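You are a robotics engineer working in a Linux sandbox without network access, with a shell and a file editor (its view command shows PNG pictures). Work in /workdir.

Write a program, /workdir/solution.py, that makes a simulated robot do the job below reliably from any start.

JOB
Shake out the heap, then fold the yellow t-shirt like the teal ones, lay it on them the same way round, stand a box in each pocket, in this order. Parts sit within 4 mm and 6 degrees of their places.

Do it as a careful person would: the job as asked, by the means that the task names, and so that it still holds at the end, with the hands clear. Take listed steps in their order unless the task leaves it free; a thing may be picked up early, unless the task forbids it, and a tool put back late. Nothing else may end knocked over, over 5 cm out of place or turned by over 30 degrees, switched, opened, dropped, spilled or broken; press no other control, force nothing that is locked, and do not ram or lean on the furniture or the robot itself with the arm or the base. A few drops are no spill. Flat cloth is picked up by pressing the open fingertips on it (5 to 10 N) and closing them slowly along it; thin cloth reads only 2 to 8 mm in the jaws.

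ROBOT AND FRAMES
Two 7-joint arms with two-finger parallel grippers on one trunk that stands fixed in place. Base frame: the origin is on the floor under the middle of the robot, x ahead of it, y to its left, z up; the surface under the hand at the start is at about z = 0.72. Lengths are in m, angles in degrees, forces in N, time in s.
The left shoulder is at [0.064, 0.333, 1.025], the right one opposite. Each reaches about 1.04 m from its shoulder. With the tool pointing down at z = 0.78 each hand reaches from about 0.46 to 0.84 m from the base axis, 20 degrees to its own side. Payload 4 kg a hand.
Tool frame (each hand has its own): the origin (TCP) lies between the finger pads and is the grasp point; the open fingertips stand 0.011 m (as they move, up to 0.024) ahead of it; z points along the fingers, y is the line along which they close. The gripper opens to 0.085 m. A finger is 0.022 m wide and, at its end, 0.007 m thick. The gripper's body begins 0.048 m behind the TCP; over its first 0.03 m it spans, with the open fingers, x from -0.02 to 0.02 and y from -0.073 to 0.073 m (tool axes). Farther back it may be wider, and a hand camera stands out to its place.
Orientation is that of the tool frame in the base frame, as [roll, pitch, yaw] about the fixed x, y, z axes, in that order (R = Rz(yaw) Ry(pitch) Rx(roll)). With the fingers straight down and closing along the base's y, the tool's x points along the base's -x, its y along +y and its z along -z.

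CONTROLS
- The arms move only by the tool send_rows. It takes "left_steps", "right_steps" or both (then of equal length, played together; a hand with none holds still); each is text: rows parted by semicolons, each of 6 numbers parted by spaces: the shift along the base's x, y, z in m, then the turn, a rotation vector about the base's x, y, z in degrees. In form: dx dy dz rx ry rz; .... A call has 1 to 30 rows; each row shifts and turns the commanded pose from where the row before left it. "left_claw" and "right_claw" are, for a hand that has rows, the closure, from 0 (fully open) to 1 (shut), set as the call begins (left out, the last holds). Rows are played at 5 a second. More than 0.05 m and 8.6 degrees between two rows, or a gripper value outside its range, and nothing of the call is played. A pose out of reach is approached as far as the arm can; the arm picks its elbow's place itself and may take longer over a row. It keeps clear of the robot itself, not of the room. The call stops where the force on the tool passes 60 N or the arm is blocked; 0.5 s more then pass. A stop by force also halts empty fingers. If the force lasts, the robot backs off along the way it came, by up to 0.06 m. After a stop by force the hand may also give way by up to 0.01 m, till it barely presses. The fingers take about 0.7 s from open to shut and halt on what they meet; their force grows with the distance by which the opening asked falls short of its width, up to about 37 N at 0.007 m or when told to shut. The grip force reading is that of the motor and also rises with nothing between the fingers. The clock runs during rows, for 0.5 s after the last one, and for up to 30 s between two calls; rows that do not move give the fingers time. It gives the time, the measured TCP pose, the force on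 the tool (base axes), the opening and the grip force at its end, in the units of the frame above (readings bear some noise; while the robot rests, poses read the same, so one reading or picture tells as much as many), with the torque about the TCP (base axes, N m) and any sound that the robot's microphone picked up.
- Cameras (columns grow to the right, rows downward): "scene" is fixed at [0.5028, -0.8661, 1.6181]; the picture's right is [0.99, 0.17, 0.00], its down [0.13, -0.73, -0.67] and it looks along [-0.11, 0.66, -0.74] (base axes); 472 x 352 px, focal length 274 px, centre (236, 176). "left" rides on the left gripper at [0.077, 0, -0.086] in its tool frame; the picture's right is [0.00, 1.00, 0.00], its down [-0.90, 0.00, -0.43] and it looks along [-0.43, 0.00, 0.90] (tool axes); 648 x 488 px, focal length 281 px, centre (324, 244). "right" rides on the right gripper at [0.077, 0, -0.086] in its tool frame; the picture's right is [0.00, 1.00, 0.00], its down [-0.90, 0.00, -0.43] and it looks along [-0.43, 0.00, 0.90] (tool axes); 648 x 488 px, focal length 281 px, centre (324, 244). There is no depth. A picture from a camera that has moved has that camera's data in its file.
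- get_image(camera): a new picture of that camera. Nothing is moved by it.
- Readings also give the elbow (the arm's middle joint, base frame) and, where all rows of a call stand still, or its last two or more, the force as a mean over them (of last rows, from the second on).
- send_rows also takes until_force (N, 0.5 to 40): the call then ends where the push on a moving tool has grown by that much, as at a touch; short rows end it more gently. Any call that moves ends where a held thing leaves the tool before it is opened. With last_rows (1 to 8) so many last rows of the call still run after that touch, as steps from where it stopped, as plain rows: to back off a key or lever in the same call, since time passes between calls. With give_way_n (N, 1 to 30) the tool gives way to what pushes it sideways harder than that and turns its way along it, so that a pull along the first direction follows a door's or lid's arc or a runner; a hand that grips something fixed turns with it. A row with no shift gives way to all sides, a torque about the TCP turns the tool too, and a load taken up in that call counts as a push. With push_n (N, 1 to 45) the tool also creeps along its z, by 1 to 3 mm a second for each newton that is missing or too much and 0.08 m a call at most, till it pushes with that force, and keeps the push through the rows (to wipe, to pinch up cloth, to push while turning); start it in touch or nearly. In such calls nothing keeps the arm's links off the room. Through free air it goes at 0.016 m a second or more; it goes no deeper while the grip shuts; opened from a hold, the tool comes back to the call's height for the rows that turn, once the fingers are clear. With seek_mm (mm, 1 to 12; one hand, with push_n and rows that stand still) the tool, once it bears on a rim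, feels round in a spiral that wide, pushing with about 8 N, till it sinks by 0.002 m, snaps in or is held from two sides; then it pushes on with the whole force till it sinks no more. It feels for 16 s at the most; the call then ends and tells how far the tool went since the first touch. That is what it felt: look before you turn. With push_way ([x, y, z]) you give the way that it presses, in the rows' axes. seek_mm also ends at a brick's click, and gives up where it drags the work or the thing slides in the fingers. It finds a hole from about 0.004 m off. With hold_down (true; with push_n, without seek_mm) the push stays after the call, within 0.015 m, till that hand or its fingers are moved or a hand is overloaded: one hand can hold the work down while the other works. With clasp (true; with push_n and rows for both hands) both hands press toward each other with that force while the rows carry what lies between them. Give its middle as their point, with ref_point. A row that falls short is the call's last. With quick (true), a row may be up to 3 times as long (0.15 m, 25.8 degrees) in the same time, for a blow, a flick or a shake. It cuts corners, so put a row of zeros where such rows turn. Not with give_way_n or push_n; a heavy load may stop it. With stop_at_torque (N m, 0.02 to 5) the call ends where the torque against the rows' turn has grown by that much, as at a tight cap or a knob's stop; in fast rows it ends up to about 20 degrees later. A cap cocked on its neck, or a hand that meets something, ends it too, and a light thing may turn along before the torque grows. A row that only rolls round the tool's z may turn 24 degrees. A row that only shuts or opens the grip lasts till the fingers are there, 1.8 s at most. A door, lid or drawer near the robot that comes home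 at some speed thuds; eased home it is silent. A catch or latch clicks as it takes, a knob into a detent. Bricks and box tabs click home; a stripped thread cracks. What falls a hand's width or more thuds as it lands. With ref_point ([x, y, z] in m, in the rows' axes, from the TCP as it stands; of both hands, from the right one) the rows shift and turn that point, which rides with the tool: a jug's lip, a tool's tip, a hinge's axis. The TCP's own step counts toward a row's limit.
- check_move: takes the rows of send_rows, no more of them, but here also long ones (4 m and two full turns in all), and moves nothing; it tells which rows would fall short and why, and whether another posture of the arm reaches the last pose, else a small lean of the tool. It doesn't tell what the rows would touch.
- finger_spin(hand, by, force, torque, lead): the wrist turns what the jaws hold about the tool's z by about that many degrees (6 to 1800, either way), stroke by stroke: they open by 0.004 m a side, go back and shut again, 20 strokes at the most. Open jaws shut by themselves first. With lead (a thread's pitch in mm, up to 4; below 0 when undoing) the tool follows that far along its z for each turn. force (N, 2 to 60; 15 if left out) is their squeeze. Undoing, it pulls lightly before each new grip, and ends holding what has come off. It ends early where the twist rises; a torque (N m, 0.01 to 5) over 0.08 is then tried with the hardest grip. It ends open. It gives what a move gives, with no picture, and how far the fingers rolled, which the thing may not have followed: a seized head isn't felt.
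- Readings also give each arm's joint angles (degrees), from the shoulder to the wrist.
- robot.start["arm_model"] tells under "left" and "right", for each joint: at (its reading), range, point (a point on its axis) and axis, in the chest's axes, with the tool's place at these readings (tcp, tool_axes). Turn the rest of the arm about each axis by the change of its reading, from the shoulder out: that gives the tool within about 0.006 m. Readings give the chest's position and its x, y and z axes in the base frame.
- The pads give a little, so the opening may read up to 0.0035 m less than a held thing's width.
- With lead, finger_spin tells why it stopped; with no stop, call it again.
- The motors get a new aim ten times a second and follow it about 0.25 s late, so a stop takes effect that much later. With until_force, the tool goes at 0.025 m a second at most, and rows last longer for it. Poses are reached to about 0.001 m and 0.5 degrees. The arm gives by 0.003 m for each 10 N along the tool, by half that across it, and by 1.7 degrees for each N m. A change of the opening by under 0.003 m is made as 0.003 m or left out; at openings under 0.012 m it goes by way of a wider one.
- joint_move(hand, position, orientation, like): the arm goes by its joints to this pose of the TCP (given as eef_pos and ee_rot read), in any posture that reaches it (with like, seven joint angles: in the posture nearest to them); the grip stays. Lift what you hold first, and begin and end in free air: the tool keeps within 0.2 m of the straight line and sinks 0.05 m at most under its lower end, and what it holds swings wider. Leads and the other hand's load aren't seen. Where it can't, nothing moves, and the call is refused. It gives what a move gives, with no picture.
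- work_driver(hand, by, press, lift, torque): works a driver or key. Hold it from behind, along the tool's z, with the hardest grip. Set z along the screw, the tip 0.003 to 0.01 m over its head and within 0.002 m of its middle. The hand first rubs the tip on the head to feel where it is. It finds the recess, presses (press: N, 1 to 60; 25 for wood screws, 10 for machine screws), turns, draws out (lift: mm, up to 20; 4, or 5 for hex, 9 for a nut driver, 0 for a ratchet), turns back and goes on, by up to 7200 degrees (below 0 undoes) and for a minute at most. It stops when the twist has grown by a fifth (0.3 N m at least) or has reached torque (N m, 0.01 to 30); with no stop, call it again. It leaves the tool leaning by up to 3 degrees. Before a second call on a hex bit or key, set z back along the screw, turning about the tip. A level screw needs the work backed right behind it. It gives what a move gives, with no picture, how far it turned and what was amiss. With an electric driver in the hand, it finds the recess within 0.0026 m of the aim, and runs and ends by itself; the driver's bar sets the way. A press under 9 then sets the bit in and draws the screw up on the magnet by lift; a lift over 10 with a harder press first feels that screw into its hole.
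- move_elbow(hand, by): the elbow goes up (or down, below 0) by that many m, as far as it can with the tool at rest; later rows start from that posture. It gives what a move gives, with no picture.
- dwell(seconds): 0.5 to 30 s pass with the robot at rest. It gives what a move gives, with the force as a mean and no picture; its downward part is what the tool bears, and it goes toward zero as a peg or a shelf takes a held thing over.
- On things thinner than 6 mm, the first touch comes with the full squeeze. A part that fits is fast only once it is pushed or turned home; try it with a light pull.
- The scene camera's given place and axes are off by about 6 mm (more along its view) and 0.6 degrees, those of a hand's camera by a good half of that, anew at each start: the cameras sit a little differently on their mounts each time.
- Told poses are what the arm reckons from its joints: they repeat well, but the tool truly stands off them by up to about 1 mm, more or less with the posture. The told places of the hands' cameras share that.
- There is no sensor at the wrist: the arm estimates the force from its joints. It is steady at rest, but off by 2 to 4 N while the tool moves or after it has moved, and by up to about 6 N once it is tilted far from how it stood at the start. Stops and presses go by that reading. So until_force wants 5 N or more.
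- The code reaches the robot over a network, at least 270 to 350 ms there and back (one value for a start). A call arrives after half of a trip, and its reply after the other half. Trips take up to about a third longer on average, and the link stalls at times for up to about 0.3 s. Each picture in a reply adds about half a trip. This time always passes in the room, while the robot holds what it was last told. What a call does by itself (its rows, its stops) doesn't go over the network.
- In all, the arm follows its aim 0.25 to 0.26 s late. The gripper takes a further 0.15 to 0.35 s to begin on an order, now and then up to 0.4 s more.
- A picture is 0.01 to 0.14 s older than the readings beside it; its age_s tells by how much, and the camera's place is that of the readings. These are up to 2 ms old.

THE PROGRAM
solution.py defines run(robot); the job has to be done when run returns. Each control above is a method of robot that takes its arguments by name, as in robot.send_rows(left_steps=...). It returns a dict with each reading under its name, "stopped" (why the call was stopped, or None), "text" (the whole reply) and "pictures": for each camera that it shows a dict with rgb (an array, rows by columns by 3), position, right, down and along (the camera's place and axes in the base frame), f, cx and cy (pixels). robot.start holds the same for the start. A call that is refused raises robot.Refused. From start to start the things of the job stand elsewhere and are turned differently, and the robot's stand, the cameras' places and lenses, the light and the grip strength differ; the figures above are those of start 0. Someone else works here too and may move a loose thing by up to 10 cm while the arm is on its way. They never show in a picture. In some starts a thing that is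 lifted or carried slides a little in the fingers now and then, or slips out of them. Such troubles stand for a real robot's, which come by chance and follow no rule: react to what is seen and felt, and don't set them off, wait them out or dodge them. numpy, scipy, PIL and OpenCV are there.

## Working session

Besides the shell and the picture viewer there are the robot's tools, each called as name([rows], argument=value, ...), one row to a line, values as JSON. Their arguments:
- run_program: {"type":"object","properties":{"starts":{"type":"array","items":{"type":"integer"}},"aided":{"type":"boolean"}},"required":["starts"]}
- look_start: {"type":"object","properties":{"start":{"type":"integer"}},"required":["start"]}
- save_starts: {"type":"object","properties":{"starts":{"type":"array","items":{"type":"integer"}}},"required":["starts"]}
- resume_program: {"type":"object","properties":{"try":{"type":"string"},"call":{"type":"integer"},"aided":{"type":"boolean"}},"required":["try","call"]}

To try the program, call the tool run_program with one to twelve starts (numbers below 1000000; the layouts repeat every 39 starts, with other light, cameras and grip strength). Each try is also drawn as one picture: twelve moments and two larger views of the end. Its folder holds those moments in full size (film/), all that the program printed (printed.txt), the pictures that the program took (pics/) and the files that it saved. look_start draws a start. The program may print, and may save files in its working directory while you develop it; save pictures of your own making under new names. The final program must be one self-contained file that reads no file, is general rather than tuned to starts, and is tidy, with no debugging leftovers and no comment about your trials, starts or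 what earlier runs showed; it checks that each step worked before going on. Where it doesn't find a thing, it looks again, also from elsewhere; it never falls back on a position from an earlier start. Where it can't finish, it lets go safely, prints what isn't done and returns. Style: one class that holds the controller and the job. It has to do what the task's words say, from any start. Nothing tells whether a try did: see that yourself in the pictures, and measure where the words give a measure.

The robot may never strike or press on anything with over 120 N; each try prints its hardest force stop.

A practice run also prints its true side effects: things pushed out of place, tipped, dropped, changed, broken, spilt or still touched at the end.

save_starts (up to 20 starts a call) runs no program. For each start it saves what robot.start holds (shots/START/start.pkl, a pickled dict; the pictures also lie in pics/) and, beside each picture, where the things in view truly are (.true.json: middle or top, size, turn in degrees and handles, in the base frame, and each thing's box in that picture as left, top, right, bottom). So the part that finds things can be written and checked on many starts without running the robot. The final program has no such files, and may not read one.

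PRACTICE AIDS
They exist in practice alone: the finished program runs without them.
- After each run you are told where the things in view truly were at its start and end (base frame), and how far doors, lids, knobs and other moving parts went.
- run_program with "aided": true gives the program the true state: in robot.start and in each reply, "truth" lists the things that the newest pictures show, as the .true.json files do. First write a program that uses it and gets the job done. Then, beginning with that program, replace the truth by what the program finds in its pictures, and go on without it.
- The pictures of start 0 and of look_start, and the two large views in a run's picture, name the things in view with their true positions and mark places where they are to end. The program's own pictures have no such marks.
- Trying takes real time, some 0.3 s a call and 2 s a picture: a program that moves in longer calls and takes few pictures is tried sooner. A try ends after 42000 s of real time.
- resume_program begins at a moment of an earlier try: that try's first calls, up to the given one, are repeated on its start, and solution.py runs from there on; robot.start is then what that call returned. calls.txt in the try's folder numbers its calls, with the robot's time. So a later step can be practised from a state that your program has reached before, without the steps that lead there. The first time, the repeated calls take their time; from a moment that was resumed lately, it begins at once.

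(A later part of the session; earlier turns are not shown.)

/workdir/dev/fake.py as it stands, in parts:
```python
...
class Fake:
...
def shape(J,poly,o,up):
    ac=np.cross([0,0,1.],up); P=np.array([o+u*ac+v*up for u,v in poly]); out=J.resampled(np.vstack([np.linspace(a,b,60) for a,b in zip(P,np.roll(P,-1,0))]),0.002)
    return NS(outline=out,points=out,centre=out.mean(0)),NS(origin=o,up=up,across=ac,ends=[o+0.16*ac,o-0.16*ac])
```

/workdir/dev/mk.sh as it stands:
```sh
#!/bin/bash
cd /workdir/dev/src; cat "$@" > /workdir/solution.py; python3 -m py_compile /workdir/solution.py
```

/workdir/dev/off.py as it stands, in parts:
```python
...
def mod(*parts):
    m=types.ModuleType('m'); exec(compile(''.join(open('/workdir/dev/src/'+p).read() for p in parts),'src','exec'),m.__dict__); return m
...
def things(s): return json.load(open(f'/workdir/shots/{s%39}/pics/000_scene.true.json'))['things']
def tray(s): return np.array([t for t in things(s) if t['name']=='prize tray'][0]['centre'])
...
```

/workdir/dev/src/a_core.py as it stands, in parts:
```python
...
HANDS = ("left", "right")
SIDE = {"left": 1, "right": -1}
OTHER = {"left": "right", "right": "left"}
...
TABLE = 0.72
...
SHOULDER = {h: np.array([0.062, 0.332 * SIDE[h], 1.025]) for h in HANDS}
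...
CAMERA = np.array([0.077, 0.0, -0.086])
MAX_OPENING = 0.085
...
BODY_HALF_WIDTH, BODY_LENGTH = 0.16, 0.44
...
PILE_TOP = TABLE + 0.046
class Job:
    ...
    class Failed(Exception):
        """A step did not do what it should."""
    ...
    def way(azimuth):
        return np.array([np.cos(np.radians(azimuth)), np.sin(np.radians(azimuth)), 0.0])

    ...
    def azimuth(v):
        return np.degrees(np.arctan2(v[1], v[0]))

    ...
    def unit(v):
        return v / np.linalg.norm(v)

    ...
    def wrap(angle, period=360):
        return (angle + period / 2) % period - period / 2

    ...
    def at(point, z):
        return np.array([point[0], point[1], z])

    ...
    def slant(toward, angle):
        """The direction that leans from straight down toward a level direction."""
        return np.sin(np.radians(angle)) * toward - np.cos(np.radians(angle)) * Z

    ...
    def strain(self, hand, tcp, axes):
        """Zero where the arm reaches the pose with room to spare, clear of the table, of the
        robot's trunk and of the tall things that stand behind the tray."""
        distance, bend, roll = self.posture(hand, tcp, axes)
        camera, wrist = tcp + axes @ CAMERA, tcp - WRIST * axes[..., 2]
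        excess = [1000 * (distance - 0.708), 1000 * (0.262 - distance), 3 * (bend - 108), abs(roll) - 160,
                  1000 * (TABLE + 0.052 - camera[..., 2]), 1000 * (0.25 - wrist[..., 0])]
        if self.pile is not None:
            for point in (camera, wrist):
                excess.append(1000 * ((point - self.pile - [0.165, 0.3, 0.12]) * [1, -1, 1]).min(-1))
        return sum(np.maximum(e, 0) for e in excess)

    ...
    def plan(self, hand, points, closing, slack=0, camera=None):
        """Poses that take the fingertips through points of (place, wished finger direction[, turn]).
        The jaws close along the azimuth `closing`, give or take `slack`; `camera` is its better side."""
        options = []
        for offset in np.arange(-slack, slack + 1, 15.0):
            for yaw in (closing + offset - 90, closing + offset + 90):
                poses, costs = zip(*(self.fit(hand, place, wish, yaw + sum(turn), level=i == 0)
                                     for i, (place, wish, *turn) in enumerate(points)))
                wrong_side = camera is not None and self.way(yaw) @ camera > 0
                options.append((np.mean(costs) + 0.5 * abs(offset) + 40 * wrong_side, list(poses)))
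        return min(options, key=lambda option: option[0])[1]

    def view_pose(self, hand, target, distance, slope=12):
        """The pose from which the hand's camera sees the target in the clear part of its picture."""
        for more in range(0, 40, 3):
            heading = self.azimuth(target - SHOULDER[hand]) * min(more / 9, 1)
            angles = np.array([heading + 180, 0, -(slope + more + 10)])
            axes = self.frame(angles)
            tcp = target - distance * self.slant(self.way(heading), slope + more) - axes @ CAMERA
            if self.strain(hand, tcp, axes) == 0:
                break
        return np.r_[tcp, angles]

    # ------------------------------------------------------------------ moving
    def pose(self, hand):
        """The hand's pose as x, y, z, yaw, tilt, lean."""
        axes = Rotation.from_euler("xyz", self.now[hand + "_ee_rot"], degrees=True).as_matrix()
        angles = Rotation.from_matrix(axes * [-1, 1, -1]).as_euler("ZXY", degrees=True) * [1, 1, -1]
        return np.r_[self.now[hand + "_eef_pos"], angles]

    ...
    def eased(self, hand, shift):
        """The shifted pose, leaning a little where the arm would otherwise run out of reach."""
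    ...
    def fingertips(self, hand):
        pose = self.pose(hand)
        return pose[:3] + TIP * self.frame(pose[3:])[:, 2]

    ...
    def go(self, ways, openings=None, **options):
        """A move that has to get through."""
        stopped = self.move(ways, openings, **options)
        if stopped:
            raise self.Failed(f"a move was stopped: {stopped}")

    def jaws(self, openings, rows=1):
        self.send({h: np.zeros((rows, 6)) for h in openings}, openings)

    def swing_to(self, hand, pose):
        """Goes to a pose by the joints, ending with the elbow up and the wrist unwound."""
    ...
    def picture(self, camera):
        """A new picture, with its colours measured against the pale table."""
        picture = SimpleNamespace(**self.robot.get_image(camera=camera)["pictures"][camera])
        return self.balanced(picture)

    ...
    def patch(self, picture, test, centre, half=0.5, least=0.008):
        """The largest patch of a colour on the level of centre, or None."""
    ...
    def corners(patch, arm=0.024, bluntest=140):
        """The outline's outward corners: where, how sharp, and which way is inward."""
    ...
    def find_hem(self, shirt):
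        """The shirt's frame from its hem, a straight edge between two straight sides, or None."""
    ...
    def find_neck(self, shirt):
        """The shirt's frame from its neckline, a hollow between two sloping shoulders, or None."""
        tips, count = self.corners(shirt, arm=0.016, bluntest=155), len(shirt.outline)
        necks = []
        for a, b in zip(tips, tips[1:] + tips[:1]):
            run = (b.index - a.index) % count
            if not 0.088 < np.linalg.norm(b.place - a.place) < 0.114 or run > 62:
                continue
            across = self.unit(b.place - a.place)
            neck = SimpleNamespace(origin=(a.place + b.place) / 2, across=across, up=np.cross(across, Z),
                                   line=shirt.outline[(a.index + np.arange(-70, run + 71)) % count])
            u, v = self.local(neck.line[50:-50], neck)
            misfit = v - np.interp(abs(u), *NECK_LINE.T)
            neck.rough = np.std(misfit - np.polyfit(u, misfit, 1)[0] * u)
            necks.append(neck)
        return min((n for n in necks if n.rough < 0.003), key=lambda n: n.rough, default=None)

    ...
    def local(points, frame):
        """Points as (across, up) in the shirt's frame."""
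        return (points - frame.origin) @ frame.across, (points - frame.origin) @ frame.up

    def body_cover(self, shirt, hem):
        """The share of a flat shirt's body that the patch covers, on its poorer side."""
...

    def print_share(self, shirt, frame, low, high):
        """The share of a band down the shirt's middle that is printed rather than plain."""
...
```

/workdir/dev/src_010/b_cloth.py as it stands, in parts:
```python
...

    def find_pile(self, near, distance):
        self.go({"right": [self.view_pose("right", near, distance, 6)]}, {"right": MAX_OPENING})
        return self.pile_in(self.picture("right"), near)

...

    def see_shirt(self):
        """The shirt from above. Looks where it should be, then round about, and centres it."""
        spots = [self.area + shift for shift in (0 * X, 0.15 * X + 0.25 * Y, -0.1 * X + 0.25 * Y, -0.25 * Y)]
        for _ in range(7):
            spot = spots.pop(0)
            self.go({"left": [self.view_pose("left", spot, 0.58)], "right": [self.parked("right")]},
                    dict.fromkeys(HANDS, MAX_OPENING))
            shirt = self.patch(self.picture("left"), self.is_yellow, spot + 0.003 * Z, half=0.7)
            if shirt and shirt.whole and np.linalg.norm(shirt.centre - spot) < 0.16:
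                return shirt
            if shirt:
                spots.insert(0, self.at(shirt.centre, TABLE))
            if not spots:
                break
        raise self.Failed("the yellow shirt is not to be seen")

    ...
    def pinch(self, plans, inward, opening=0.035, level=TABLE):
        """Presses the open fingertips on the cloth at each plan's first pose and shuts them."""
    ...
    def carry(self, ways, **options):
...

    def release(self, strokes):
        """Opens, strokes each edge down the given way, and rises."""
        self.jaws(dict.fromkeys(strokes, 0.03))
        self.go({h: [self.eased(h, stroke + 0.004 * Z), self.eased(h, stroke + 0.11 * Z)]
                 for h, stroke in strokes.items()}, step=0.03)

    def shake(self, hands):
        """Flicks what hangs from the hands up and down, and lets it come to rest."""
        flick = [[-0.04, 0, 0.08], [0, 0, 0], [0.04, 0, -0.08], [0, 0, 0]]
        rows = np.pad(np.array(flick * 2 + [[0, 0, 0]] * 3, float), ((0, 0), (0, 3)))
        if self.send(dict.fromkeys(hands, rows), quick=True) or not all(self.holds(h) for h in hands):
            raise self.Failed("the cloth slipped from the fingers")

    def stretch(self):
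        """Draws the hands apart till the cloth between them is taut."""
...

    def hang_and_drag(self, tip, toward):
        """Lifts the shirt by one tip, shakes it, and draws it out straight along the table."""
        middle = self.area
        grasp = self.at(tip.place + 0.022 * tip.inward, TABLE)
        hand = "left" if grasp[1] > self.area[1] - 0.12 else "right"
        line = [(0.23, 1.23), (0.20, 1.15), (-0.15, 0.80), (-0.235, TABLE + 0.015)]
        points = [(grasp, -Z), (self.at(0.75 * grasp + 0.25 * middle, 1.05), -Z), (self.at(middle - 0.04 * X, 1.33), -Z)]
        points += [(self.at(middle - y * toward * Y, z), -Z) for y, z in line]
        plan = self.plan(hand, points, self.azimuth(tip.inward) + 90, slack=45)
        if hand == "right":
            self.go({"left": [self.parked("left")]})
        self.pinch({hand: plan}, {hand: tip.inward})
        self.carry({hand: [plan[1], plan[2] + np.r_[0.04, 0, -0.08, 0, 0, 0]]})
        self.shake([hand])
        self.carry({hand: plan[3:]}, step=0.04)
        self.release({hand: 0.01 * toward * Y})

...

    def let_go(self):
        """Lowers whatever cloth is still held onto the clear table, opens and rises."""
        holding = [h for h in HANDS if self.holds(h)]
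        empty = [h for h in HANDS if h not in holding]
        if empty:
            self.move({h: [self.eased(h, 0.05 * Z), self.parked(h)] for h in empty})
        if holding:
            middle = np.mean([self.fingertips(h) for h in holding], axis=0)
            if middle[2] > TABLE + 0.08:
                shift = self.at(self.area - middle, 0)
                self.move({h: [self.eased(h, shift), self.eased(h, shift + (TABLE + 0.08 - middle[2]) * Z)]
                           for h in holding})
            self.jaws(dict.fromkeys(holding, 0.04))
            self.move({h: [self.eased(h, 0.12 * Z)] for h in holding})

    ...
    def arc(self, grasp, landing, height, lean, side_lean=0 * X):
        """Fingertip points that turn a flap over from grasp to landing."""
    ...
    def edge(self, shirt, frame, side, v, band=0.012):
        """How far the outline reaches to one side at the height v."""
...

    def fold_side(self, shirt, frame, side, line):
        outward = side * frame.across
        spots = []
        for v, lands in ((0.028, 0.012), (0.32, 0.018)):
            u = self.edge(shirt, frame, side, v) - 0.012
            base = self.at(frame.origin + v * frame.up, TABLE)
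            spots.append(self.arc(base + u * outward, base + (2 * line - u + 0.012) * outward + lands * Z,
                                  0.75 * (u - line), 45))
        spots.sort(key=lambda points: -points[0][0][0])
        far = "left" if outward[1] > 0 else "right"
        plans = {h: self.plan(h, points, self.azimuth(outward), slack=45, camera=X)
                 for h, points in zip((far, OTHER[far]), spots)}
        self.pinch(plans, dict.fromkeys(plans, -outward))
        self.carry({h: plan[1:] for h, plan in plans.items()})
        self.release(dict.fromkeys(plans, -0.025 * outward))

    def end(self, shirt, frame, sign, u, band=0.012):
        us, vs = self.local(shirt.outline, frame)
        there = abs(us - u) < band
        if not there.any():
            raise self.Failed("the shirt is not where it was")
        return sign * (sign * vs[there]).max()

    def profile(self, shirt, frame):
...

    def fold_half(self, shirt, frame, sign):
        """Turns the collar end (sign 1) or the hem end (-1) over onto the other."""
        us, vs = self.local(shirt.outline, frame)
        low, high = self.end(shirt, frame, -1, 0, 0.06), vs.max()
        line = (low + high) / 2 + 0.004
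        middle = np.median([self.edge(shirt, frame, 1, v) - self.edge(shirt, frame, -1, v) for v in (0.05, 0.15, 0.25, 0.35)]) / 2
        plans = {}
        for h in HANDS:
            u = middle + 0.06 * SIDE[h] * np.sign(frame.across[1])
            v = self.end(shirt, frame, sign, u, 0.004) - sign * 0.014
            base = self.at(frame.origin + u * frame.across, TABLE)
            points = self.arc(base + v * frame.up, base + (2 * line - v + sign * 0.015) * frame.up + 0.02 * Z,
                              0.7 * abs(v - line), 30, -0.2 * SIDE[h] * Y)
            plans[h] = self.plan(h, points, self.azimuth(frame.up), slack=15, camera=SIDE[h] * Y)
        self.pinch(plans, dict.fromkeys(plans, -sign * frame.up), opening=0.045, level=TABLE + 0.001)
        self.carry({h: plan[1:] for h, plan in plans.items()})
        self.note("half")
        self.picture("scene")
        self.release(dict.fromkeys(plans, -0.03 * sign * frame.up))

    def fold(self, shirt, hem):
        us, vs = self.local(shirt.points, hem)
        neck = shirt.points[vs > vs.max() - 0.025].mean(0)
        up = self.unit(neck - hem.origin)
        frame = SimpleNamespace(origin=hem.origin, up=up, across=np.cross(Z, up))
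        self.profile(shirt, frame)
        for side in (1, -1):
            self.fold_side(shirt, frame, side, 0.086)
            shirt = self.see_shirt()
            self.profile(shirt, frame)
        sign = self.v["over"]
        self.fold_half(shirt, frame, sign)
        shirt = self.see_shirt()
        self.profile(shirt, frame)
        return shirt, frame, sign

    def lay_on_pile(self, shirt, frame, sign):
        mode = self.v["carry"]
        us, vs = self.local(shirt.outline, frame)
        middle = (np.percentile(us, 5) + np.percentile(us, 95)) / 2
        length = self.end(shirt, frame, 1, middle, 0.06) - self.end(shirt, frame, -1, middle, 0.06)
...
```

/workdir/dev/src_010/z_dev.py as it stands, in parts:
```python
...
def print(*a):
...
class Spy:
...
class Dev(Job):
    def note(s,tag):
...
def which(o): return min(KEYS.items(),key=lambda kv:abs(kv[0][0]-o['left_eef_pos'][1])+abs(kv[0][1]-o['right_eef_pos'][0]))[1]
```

```bash
cd /workdir/dev; sed -i 's/if n.rough < 0.003)/if n.rough < 0.0035)/' src/a_core.py; python3 - <<'E'
b=open('src/b_cloth.py').read()
def cut(s,a,z): i=s.index(a); return s[:i],s[s.index(z,i):]
h,t=cut(b,'    def find_pile(','    def see_shirt')
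b=h+'''    def see_pile(self, near, distance):
        """The teal pile's middle, length, width and collar direction, or None."""
        self.go({"right": [self.view_pose("right", near, distance, 6)]}, {"right": MAX_OPENING})
        pile = self.patch(self.picture("right"), self.is_teal, self.at(near, PILE_TOP - 0.008), half=0.6, least=0.02)
        if not (pile and pile.whole):
            return None
        middle, sizes, angle = cv2.minAreaRect(pile.outline[:, :2].astype(np.float32))
        up = self.way(angle if sizes[0] > sizes[1] else angle + 90)
        badge = pile.points[pile.colour[:, 0] > pile.colour[:, 1]]
        crease = badge.mean(0) - pile.centre if len(badge) > 30 else -X
        return SimpleNamespace(middle=self.at(middle, PILE_TOP), up=-np.sign(up @ crease) * up,
                               length=max(sizes), width=min(sizes))

    def survey(self):
        """Finds the pile, and from it the clear table on its left where the shirt is worked."""
        spots = [self.at(spot, TABLE) for spot in ((0.52, -0.33), (0.65, -0.3), (0.42, -0.3), (0.55, -0.1), (0.55, -0.55))]
        self.swing_to("left", self.view_pose("left", np.array([0.62, 0.35, TABLE]), 0.6))
        self.swing_to("right", self.view_pose("right", spots[0], 0.6, 6))
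        pile = next(filter(None, (self.see_pile(spot, 0.6) for spot in spots)), None)
        if pile is None:
            raise self.Failed("the teal pile is not to be seen")
        self.pile = pile.middle
        front = self.pile[0] - 0.255
        self.near = float(np.clip(0.31, front + 0.005, front + 0.04))
        self.area = np.array([self.near + BODY_LENGTH / 2, self.pile[1] + 0.45, TABLE])

    def parked(self, hand):
        if hand == "right":
            return self.view_pose(hand, self.pile, 0.42, 6)
        place = np.array([0.42, self.area[1] + 0.42, 1.05])
        return self.plan(hand, [(place, -Z)], self.azimuth(place - SHOULDER[hand]) + 90)[0]

'''+t
h,t=cut(b,'    def release(','    def shake(')
b=h+'''    def release(self, strokes, opening=0.03):
        """Opens, strokes each edge down the given way, and rises."""
        self.jaws(dict.fromkeys(strokes, opening))
        self.go({h: [self.eased(h, stroke + 0.004 * Z), self.eased(h, stroke + 0.06 * Z),
                     self.eased(h, stroke + 0.13 * Z - 0.04 * X * (self.pose(h)[0] > self.pile[0]))]
                 for h, stroke in strokes.items()}, step=0.03)

'''+t
h,t=cut(b,'    def hang_and_drag(','    def let_go(')
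b=h+'''    def hang_and_drag(self, tip):
        """Lifts the shirt by one tip, shakes it, and draws it out leftward along the table."""
        middle = self.area
        grasp = self.at(tip.place + 0.022 * tip.inward, TABLE)
        hand = "left" if grasp[1] > self.area[1] - 0.12 else "right"
        line = [(-0.23, 1.23), (-0.20, 1.15), (0.15, 0.80), (0.225, TABLE + 0.015)]
        points = [(grasp, -Z), (self.at(0.75 * grasp + 0.25 * middle, 1.05), -Z), (self.at(middle - 0.04 * X, 1.33), -Z)]
        points += [(self.at(middle + y * Y, z), -Z) for y, z in line]
        plan = self.plan(hand, points, self.azimuth(tip.inward) + 90, slack=45)
        if hand == "right":
            self.go({"left": [self.parked("left")]})
        self.pinch({hand: plan}, {hand: tip.inward})
        self.carry({hand: [plan[1], plan[2] + np.r_[0.04, 0, -0.08, 0, 0, 0]]})
        self.shake([hand])
        self.carry({hand: plan[3:]}, step=0.04)
        self.release({hand: 0.01 * Y})

    def hang_and_lay(self, grasps, length, run, width=None, shake=True, stroke=0.03):
        """Lifts the shirt by two (place, inward) grasps, shakes it, and lays it out away from the robot.
        Without a width to hold it at, the hands feel for it."""
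        grasps = dict(zip(HANDS, sorted(grasps, key=lambda grasp: -grasp[0][1])))
        left, right = (grasps[h][0] for h in HANDS)
        span = width or np.linalg.norm(left - right) - 0.01
        turn = np.clip(90 - self.azimuth(left - right), -60, 60)
        start = self.near - 0.03
        line = [(((left + right)[0] / 2 + start) / 2, 0.7 * length), (start, length + 0.05), (start, length + 0.01),
                (start + run - 0.07, 0.06), (start + run, 0.012)]
        plans = {}
        for h in HANDS:
            points = [(np.array([x, self.area[1] + SIDE[h] * span / 2, TABLE + z]), -Z, turn) for x, z in line]
            points[-1] = (points[-1][0], self.slant(-X, 15), turn)
            plans[h] = self.plan(h, [(self.at(grasps[h][0], TABLE), -Z)] + points, -turn, slack=30, camera=SIDE[h] * Y)
        self.pinch(plans, {h: grasps[h][1] for h in HANDS})
        self.carry({h: plans[h][1:3] for h in HANDS})
        if width is None:
            self.stretch()
        wider = (self.fingertips("left") - self.fingertips("right"))[1] - span
        if shake:
            self.shake(HANDS)
        self.note(f"span {span:.3f} wider {wider:.3f}")
        self.carry({h: [p + np.r_[SIDE[h] * wider / 2 * Y, 0, 0, 0] for p in plans[h][3:]] for h in HANDS}, step=0.04)
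        self.release(dict.fromkeys(HANDS, stroke * X))

    # ------------------------------------------------------------------ shaking out

    def best_tip(self, shirt):
        """A sharp corner that sticks out far, rather one on the far side."""
        tips = self.corners(shirt) or self.corners(shirt, bluntest=179)
        return max(tips, key=lambda t: np.linalg.norm(t.place - shirt.centre) + 0.0004 * (120 - max(t.angle, 80))
                   + 0.12 * t.place[0])

    def lay_by_tips(self, shirt):
        """Lays the drawn-out shirt by the tip it was drawn by and the tip farthest from that."""
        tips = self.corners(shirt)
        first = max(tips, key=lambda t: t.place[1])
        second = max(tips, key=lambda t: np.linalg.norm(t.place - first.place))
        self.hang_and_lay([(t.place + 0.02 * t.inward, t.inward) for t in (first, second)], 0.35, 0.38, stroke=0.02)

    def lay_by_hem(self, hem):
        grasps = []
        for end in hem.ends:
            inward = self.unit(hem.origin - end)
            grasps.append((end + 0.02 * inward + 0.016 * hem.up, self.unit(inward + hem.up)))
        self.hang_and_lay(grasps, BODY_LENGTH - 0.02, 0.41, width=0.28, stroke=0)

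    def lay_by_shoulders(self, neck):
        grasps = []
        k, inset = self.v["k"], self.v["inset"]
        for i in (70 - k, len(neck.line) - 71 + k):
            inward = np.cross(Z, self.unit(neck.line[i + 8] - neck.line[i - 8]))
            grasps.append((neck.line[i] + inset * inward, inward))
        width = 2 * (0.051 + 0.002 * k * 0.895 - 0.42 * inset)
        length = 0.425 - 0.002 * k * 0.445 - inset
        self.hang_and_lay(grasps, length, length + 0.03, width=width, shake=self.v["shake"], stroke=self.v["stroke"])

    def shake_out(self):
        """Works the shirt till it lies flat on its face. Returns the patch and its frame."""
        last = None
        for _ in range(self.v.get("turns", 9)):
            shirt = self.see_shirt()
            hem = self.find_hem(shirt)
            neck = self.find_neck(shirt) if shirt.area > 0.055 else None
            self.note(f"state last={last} area={shirt.area:.3f} " + (f"neck={neck.rough:.4f} " if neck else "") + (
                f"miss={np.round(hem.missing, 3)} rough={hem.rough:.3f} w={hem.width:.3f} skew={hem.skew:.2f} "
                f"cover={self.body_cover(shirt, hem):.3f} print={self.print_share(shirt, hem, 0.15, 0.35):.3f}" if hem else ""))
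            try:
                if last == "shoulders" and hem and self.print_share(shirt, hem, 0.15, 0.35) > 0.02:
                    self.hang_and_drag(max(self.corners(shirt, bluntest=179), key=lambda t: t.place @ (0.4 * hem.up - hem.across)))
                    last = "drag"
                elif last == "shoulders" and hem and self.body_cover(shirt, hem) > 0.94 and hem.skew < 0.09:
                    return shirt, hem
                elif neck and abs(neck.up[0]) > 0.45:
                    self.lay_by_shoulders(neck)
                    last = "shoulders"
                elif hem and max(hem.missing) < 0.02 and abs(hem.up[0]) > 0.7:
                    self.lay_by_hem(hem)
                    last = "hem"
                elif last == "drag" and len(self.corners(shirt)) > 1:
                    self.lay_by_tips(shirt)
                    last = "tips"
                else:
                    self.hang_and_drag(self.best_tip(shirt))
                    last = "drag"
            except self.Failed as trouble:
                print(trouble)
                self.let_go()
                last = None
        raise self.Failed("the shirt would not lie flat")

'''+t
h,t=cut(b,'    def fold_side(','    def end(')
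b=h+'''    def fold_side(self, shirt, frame, side, line):
        outward = side * frame.across
        us, vs = self.local(shirt.outline, frame)
        k = np.argmax(side * us + 0.35 * vs - 9 * (vs < 0.22))
        sleeve = min(vs[k] - 0.008, 0.35)
        spots = []
        for v, lands in ((0.028, 0.012), (sleeve, 0.018)):
            u = self.edge(shirt, frame, side, v, 0.004) - 0.014
            base = self.at(frame.origin + v * frame.up, TABLE)
            spots.append(self.arc(base + u * outward, base + (2 * line - u + 0.012) * outward + lands * Z,
                                  0.75 * (u - line), 45))
        spots.sort(key=lambda points: -points[0][0][0])
        far = "left" if outward[1] > 0 else "right"
        plans = {h: self.plan(h, points, self.azimuth(outward), slack=45, camera=X)
                 for h, points in zip((far, OTHER[far]), spots)}
        self.pinch(plans, dict.fromkeys(plans, -outward))
        self.carry({h: plan[1:] for h, plan in plans.items()})
        self.release(dict.fromkeys(plans, -0.025 * outward))

'''+t
i=b.index('    def fold_half(')
b=b[:i]+'''    def fold_half(self, shirt, frame, sign):
        """Turns the collar end (sign 1) or the hem end (-1) over onto the other."""
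        us, vs = self.local(shirt.outline, frame)
        low, high = self.end(shirt, frame, -1, 0, 0.06), vs.max()
        line = (low + high) / 2 - 0.008
        middle = np.median([self.edge(shirt, frame, 1, v) - self.edge(shirt, frame, -1, v) for v in (0.05, 0.15, 0.25, 0.35)]) / 2
        plans = {}
        for h in HANDS:
            u = middle + 0.065 * SIDE[h] * np.sign(frame.across[1])
            v = self.end(shirt, frame, sign, u, 0.004) - sign * 0.014
            base = self.at(frame.origin + u * frame.across, TABLE)
            points = self.arc(base + v * frame.up, base + (2 * line - v + sign * 0.015) * frame.up + 0.028 * Z,
                              0.7 * abs(v - line), 30, -0.2 * SIDE[h] * Y)
            plans[h] = self.plan(h, points, self.azimuth(frame.up), slack=15, camera=SIDE[h] * Y)
        self.pinch(plans, dict.fromkeys(plans, -sign * frame.up), opening=0.04, level=TABLE + 0.001)
        self.carry({h: plan[1:] for h, plan in plans.items()})
        self.note("half")
        self.release({h: -self.v["hs"] * sign * frame.up + 0.008 * Z for h in HANDS})

    def fold(self, shirt, hem):
        us, vs = self.local(shirt.points, hem)
        neck = self.find_neck(shirt)
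        up = self.unit((neck.origin if neck else shirt.points[vs > vs.max() - 0.025].mean(0)) - hem.origin)
        frame = SimpleNamespace(origin=hem.origin, up=up, across=np.cross(Z, up))
        self.profile(shirt, frame)
        for side in (1, -1):
            self.fold_side(shirt, frame, side, 0.097)
            shirt = self.see_shirt()
            self.profile(shirt, frame)
        sign = self.v["over"]
        self.fold_half(shirt, frame, sign)
        shirt = self.see_shirt()
        self.profile(shirt, frame)
        return shirt, frame, sign

    def lay_on_pile(self, shirt, frame, sign):
        pile = self.see_pile(self.pile, 0.42)
        self.note(f"pile {pile}")
        by_crease = self.v["crease"]
        opening, inset = self.v["w"]
        us, vs = self.local(shirt.outline, frame)
        middle = (np.percentile(us, 5) + np.percentile(us, 95)) / 2
        length = vs.max() - vs.min()
        held = sign if by_crease else -sign
        outward = held * frame.up
        ahead = -pile.up if by_crease else pile.up
        turn = self.wrap(self.azimuth(-sign * held * pile.up * (1 if by_crease else -1)) - self.azimuth(outward))
        v = self.end(shirt, frame, held, middle, 0.012) - held * inset
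        hang = abs(v - (vs.min() if held > 0 else vs.max()))
        grasp = self.at(frame.origin + middle * frame.across + v * frame.up, TABLE)
        foot = pile.middle - ahead * length / 2
        aloft = self.at(grasp - 0.6 * hang * outward, PILE_TOP + hang + 0.05)
        options = []
        for turn in (turn, turn - 360 * np.sign(turn)):
            points = [(grasp, -Z), (grasp - 0.25 * hang * outward + 0.6 * hang * Z, -Z), (aloft, -Z),
                      (self.at(self.pile + 0.24 * Y, aloft[2]), -Z, turn),
                      (foot - ahead * 0.015 + (hang + 0.05) * Z, -Z, turn),
                      (foot - ahead * 0.015 + (hang + 0.005) * Z, -Z, turn),
                      (foot + ahead * 0.55 * hang + 0.55 * hang * Z, -Z, turn),
                      (foot + ahead * 0.9 * hang + 0.22 * hang * Z, self.slant(-ahead, 15), turn),
                      (foot + ahead * hang + 0.012 * Z, self.slant(-ahead, 30), turn)]
            options.append(self.plan("right", points, self.azimuth(frame.up), camera=-Y))
        plan = options[0]
        self.go({"left": [self.parked("left")]})
        self.pinch({"right": plan}, {"right": -outward}, opening=opening, level=TABLE + 0.002)
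        self.carry({"right": plan[1:3]}, step=0.035)
        self.picture("scene")
        self.carry({"right": plan[3:5]}, step=0.035, rest=4)
        self.picture("scene")
        self.carry({"right": plan[5:]}, step=0.025)
        self.note("laid")
        self.picture("scene")
        self.release({"right": 0.03 * ahead + 0.005 * Z}, opening=0.045)
        for slope in (4, 40):
            self.go({"right": [self.view_pose("right", self.pile, 0.36, slope)]}, {"right": MAX_OPENING})
            self.picture("right")
        self.note("done")
'''
b=b.replace('''        turn = self.wrap(self.azimuth(-sign * held * pile.up * (1 if by_crease else -1)) - self.azimuth(outward))
''','''        turn = self.wrap(self.azimuth(-pile.up) - self.azimuth(frame.up))
''')
h,t=cut(b,'        options = []\n        for turn in (turn,','        self.go({"left": [self.parked("left")]})\n        self.pinch({"right"')
b=h+'''        points = [(grasp, -Z), (grasp - 0.25 * hang * outward + 0.6 * hang * Z, -Z), (aloft, -Z),
                  (self.at(self.pile + 0.24 * Y, aloft[2]), -Z, turn),
                  (foot - ahead * 0.015 + (hang + 0.05) * Z, -Z, turn),
                  (foot - ahead * 0.015 + (hang + 0.005) * Z, -Z, turn),
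                  (foot + ahead * 0.55 * hang + 0.55 * hang * Z, -Z, turn),
                  (foot + ahead * 0.9 * hang + 0.22 * hang * Z, self.slant(-ahead, 15), turn),
                  (foot + ahead * hang + 0.012 * Z, self.slant(-ahead, 30), turn)]
        plan = self.plan("right", points, self.azimuth(frame.up), camera=-Y)
'''+t
open('src/b_cloth.py','w').write(b)
E
cat > src/x1.py <<'E'
def run(robot):
    j=Dev(Spy(robot)); n=which(robot.start)
    # k, inset, shake, stroke, over, hs, crease, w
    V={3:(45,.016,1,.03,-1,0,1,(.06,.024)),8:(45,.016,0,.03,-1,.02,1,(.08,.034)),14:(45,.016,1,0,-1,0,1,(.045,.016)),27:(55,.016,1,.03,-1,0,1,(.05,.035)),
       9:(55,.016,0,.03,1,.02,1,(.06,.024)),25:(37,.016,1,.03,1,.02,0,(.06,.024)),28:(45,.011,1,.03,1,0,0,(.08,.034)),13:(45,.022,1,.03,-1,-.015,0,(.06,.024)),
       2:(45,.016,1,.03,-1,0,1,(.06,.024)),21:(55,.011,1,.015,-1,0,1,(.06,.024)),11:(45,.016,1,.045,-1,0,1,(.07,.024)),6:(37,.011,0,.015,-1,.02,1,(.07,.04))}[n]
    j.v=dict(zip('k inset shake stroke over hs crease w'.split(),V),turns=6)
    print('start',n,j.v)
    try:
        j.survey(); print('pile',j.pile); j.lay_on_pile(*j.fold(*j.shake_out()))
    except j.Failed as e:
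        print('FAILED',e); j.let_go()
E
cat > t2.py <<'E'
from fake import *
import os,time; os.chdir('/tmp')
m=mod('a_core.py','b_cloth.py','z_dev.py'); m.print=lambda *a:None
seen=set(); ALL={}
for n in range(39):
    t=tray(n); key=tuple(t[:2].round(2))
    if key in seen: continue
    seen.add(key)
    for over,crease in ((-1,1),(1,0)):
        f=Fake(n); J=m.Dev(m.Spy(f)); f.J=J; J.v=dict(k=45,inset=.016,shake=1,stroke=.03,over=over,hs=0.02,crease=crease,w=(.06,.024)); J.picture=lambda c:None
        J.see_pile=lambda *a:NS(middle=np.array([t[0]+0.057,t[1],0.766]),up=m.X); t0=time.time()
        J.survey(); y=[k for k in things(n) if k['name'].startswith('yellow')][0]; tip=np.array(y['own_corners'][2]); A=J.area
        def look(tag): f.tag='look'; J.go({'left':[J.view_pose('left',A,0.58)],'right':[J.parked('right')]}); f.tag=tag
        J.go({'left':[J.view_pose('left',J.at(y['centre'],0.72),0.58)],'right':[J.parked('right')]}); f.tag='drag'
        J.hang_and_drag(NS(place=tip,inward=J.unit(J.at(np.array(y['centre'])-tip,0)))); look('tips')
        J.hang_and_lay([(A+[0,0.2,0],-m.Y),(A-[0,0.2,0],m.Y)],0.35,0.38); look('hem')
        J.lay_by_hem(shape(J,[(0,0),(1,0),(1,1)],np.array([J.near+0.03,A[1],0.72]),m.X)[1]); look('sh')
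        P=[(-.16,0),(.16,0),(.16,.26),(.21,.25),(.25,.33),(.131,.385),(.051,.425),(.025,.416),(0,.414),(-.025,.416),(-.051,.425),(-.131,.385),(-.25,.33),(-.21,.25),(-.16,.26)]
        for up,o in ((J.way(145),A+[0.22,-0.2,0]),(m.X,A-0.22*m.X)):
            sh,fr=shape(J,P,o,up); J.lay_by_shoulders(J.find_neck(sh)); look('sh2')
        for sd in(1,-1): look('side%d'%sd); J.fold_side(sh,fr,sd,0.097)
        sh,fr=shape(J,[(-.09,0),(.09,0),(.09,.41),(.05,.425),(-.05,.425),(-.09,.41)],o,up); look('half'); J.fold_half(sh,fr,over)
        a=0 if over>0 else 0.2
        sh,fr=shape(J,[(-.09,a),(.09,a),(.09,a+.225),(-.09,a+.225)],o,up); look('carry'); J.lay_on_pile(sh,fr,over)
        for b in f.bad:
            if b[3]>0.728 or b[3]<0.245 or b[4]>118 or abs(b[5])>172: ALL.setdefault(b[:2],{}).setdefault((n,over),b[2:])
for k,v in ALL.items(): print(k,len(v),list(v.items())[:2])
print(f.rows,time.time()-t0)
E
python3 t2.py
```

```text
('look', 'left') 14 [((0, -1), ([0.34, 0.33, 0.93], 0.228, 15, -22)), ((0, 1), ([0.34, 0.33, 0.93], 0.228, 15, -22))]
('tips', 'left') 14 [((0, -1), ([0.16, 0.29, 0.97], 0.188, 71, -179)), ((0, 1), ([0.16, 0.29, 0.97], 0.188, 71, -179))]
('hem', 'left') 32 [((0, -1), ([0.16, 0.29, 0.97], 0.193, 72, -179)), ((0, 1), ([0.16, 0.29, 0.97], 0.193, 72, -179))]
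('hem', 'right') 32 [((0, -1), ([0.23, -0.02, 1.29], 0.678, 122, 151)), ((0, 1), ([0.23, -0.02, 1.29], 0.678, 122, 151))]
('sh', 'left') 14 [((0, -1), ([0.17, 0.29, 0.97], 0.185, 71, -179)), ((0, 1), ([0.17, 0.29, 0.97], 0.185, 71, -179))]
('sh2', 'left') 14 [((0, -1), ([0.17, 0.29, 0.97], 0.182, 70, -179)), ((0, 1), ([0.17, 0.29, 0.97], 0.182, 70, -179))]
('side1', 'left') 14 [((0, -1), ([0.18, 0.3, 0.97], 0.177, 70, 178)), ((0, 1), ([0.18, 0.3, 0.97], 0.177, 70, 178))]
('side-1', 'left') 14 [((0, -1), ([0.16, 0.26, 0.96], 0.177, 69, -177)), ((0, 1), ([0.16, 0.26, 0.96], 0.177, 69, -177))]
('half', 'left') 15 [((0, -1), ([0.15, 0.29, 0.97], 0.194, 72, -179)), ((0, 1), ([0.17, 0.29, 0.97], 0.181, 71, -179))]
('carry', 'left') 14 [((0, -1), ([0.17, 0.31, 0.98], 0.2, 78, 177)), ((0, 1), ([0.17, 0.31, 0.98], 0.2, 78, 177))]
('carry', 'right') 32 [((0, -1), ([0.38, -0.33, 0.94], 0.215, 0, 25)), ((0, 1), ([0.38, -0.33, 0.94], 0.215, 0, 24))]
('half', 'right') 7 [((1, 1), ([0.46, 0.1, 0.88], 0.489, 26, 174)), ((3, 1), ([0.42, 0.1, 0.88], 0.468, 26, 176))]
('tips', 'right') 2 [((2, -1), ([0.23, 0.17, 1.22], 0.734, 129, 161)), ((2, 1), ([0.23, 0.17, 1.22], 0.734, 129, 161))]
('sh', 'right') 12 [((2, -1), ([0.36, 0.26, 0.85], 0.734, 107, -40)), ((2, 1), ([0.36, 0.26, 0.85], 0.734, 107, -40))]
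('look', 'right') 1 [((11, 1), ([0.41, 0.13, 0.92], 0.479, 30, -173))]
742 4.103173732757568
```

```bash
cd /workdir/dev; python3 - <<'E'
a=open('src/a_core.py').read()
a=a.replace("1000 * (0.25 - wrist[..., 0])]","1000 * np.minimum(0.24 - wrist[..., 0], 1.2 - wrist[..., 2])]")
a=a.replace('''        for more in range(0, 40, 3):
            heading = self.azimuth(target - SHOULDER[hand]) * min(more / 9, 1)
            angles = np.array([heading + 180, 0, -(slope + more + 10)])
            axes = self.frame(angles)
            tcp = target - distance * self.slant(self.way(heading), slope + more) - axes @ CAMERA
            if self.strain(hand, tcp, axes) == 0:
                break
        return np.r_[tcp, angles]
''','''        options = []
        for more in range(-18, 40, 3):
            heading = self.azimuth(target - SHOULDER[hand]) * np.clip(more / 9, 0, 1)
            angles = np.array([heading + 180, 0, -(slope + more + 10)])
            axes = self.frame(angles)
            tcp = target - distance * self.slant(self.way(heading), slope + more) - axes @ CAMERA
            options.append((100 * self.strain(hand, tcp, axes) + abs(more), np.r_[tcp, angles]))
        return min(options, key=lambda option: option[0])[1]
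''')
open('src/a_core.py','w').write(a)
E
python3 t2.py
```

```text
('hem', 'left') 32 [((0, -1), ([0.23, 0.26, 1.29], 0.607, 121, -112)), ((0, 1), ([0.23, 0.26, 1.29], 0.607, 121, -112))]
('hem', 'right') 32 [((0, -1), ([0.23, -0.02, 1.29], 0.678, 122, 151)), ((0, 1), ([0.23, -0.02, 1.29], 0.678, 122, 151))]
('half', 'right') 9 [((0, 1), ([0.4, 0.05, 0.88], 0.421, 21, 177)), ((1, 1), ([0.46, 0.1, 0.88], 0.489, 26, 174))]
('half', 'left') 3 [((0, 1), ([0.31, 0.18, 0.78], 0.28, 14, -173)), ((21, 1), ([0.35, -0.06, 0.85], 0.382, 12, -176))]
('carry', 'right') 17 [((1, -1), ([0.69, 0.13, 1.04], 0.732, 87, 89)), ((2, -1), ([0.62, 0.33, 1.04], 0.73, 67, 98))]
('tips', 'right') 2 [((2, -1), ([0.23, 0.17, 1.22], 0.734, 129, 161)), ((2, 1), ([0.23, 0.17, 1.22], 0.734, 129, 161))]
('sh', 'right') 12 [((2, -1), ([0.36, 0.26, 0.85], 0.734, 107, -40)), ((2, 1), ([0.36, 0.26, 0.85], 0.734, 107, -40))]
('look', 'right') 1 [((11, 1), ([0.41, 0.13, 0.92], 0.479, 30, -173))]
733 4.307103395462036
```

```bash
cd /workdir/dev; ./mk.sh a_core.py b_cloth.py z_dev.py x1.py
```

```text
(no output)
```

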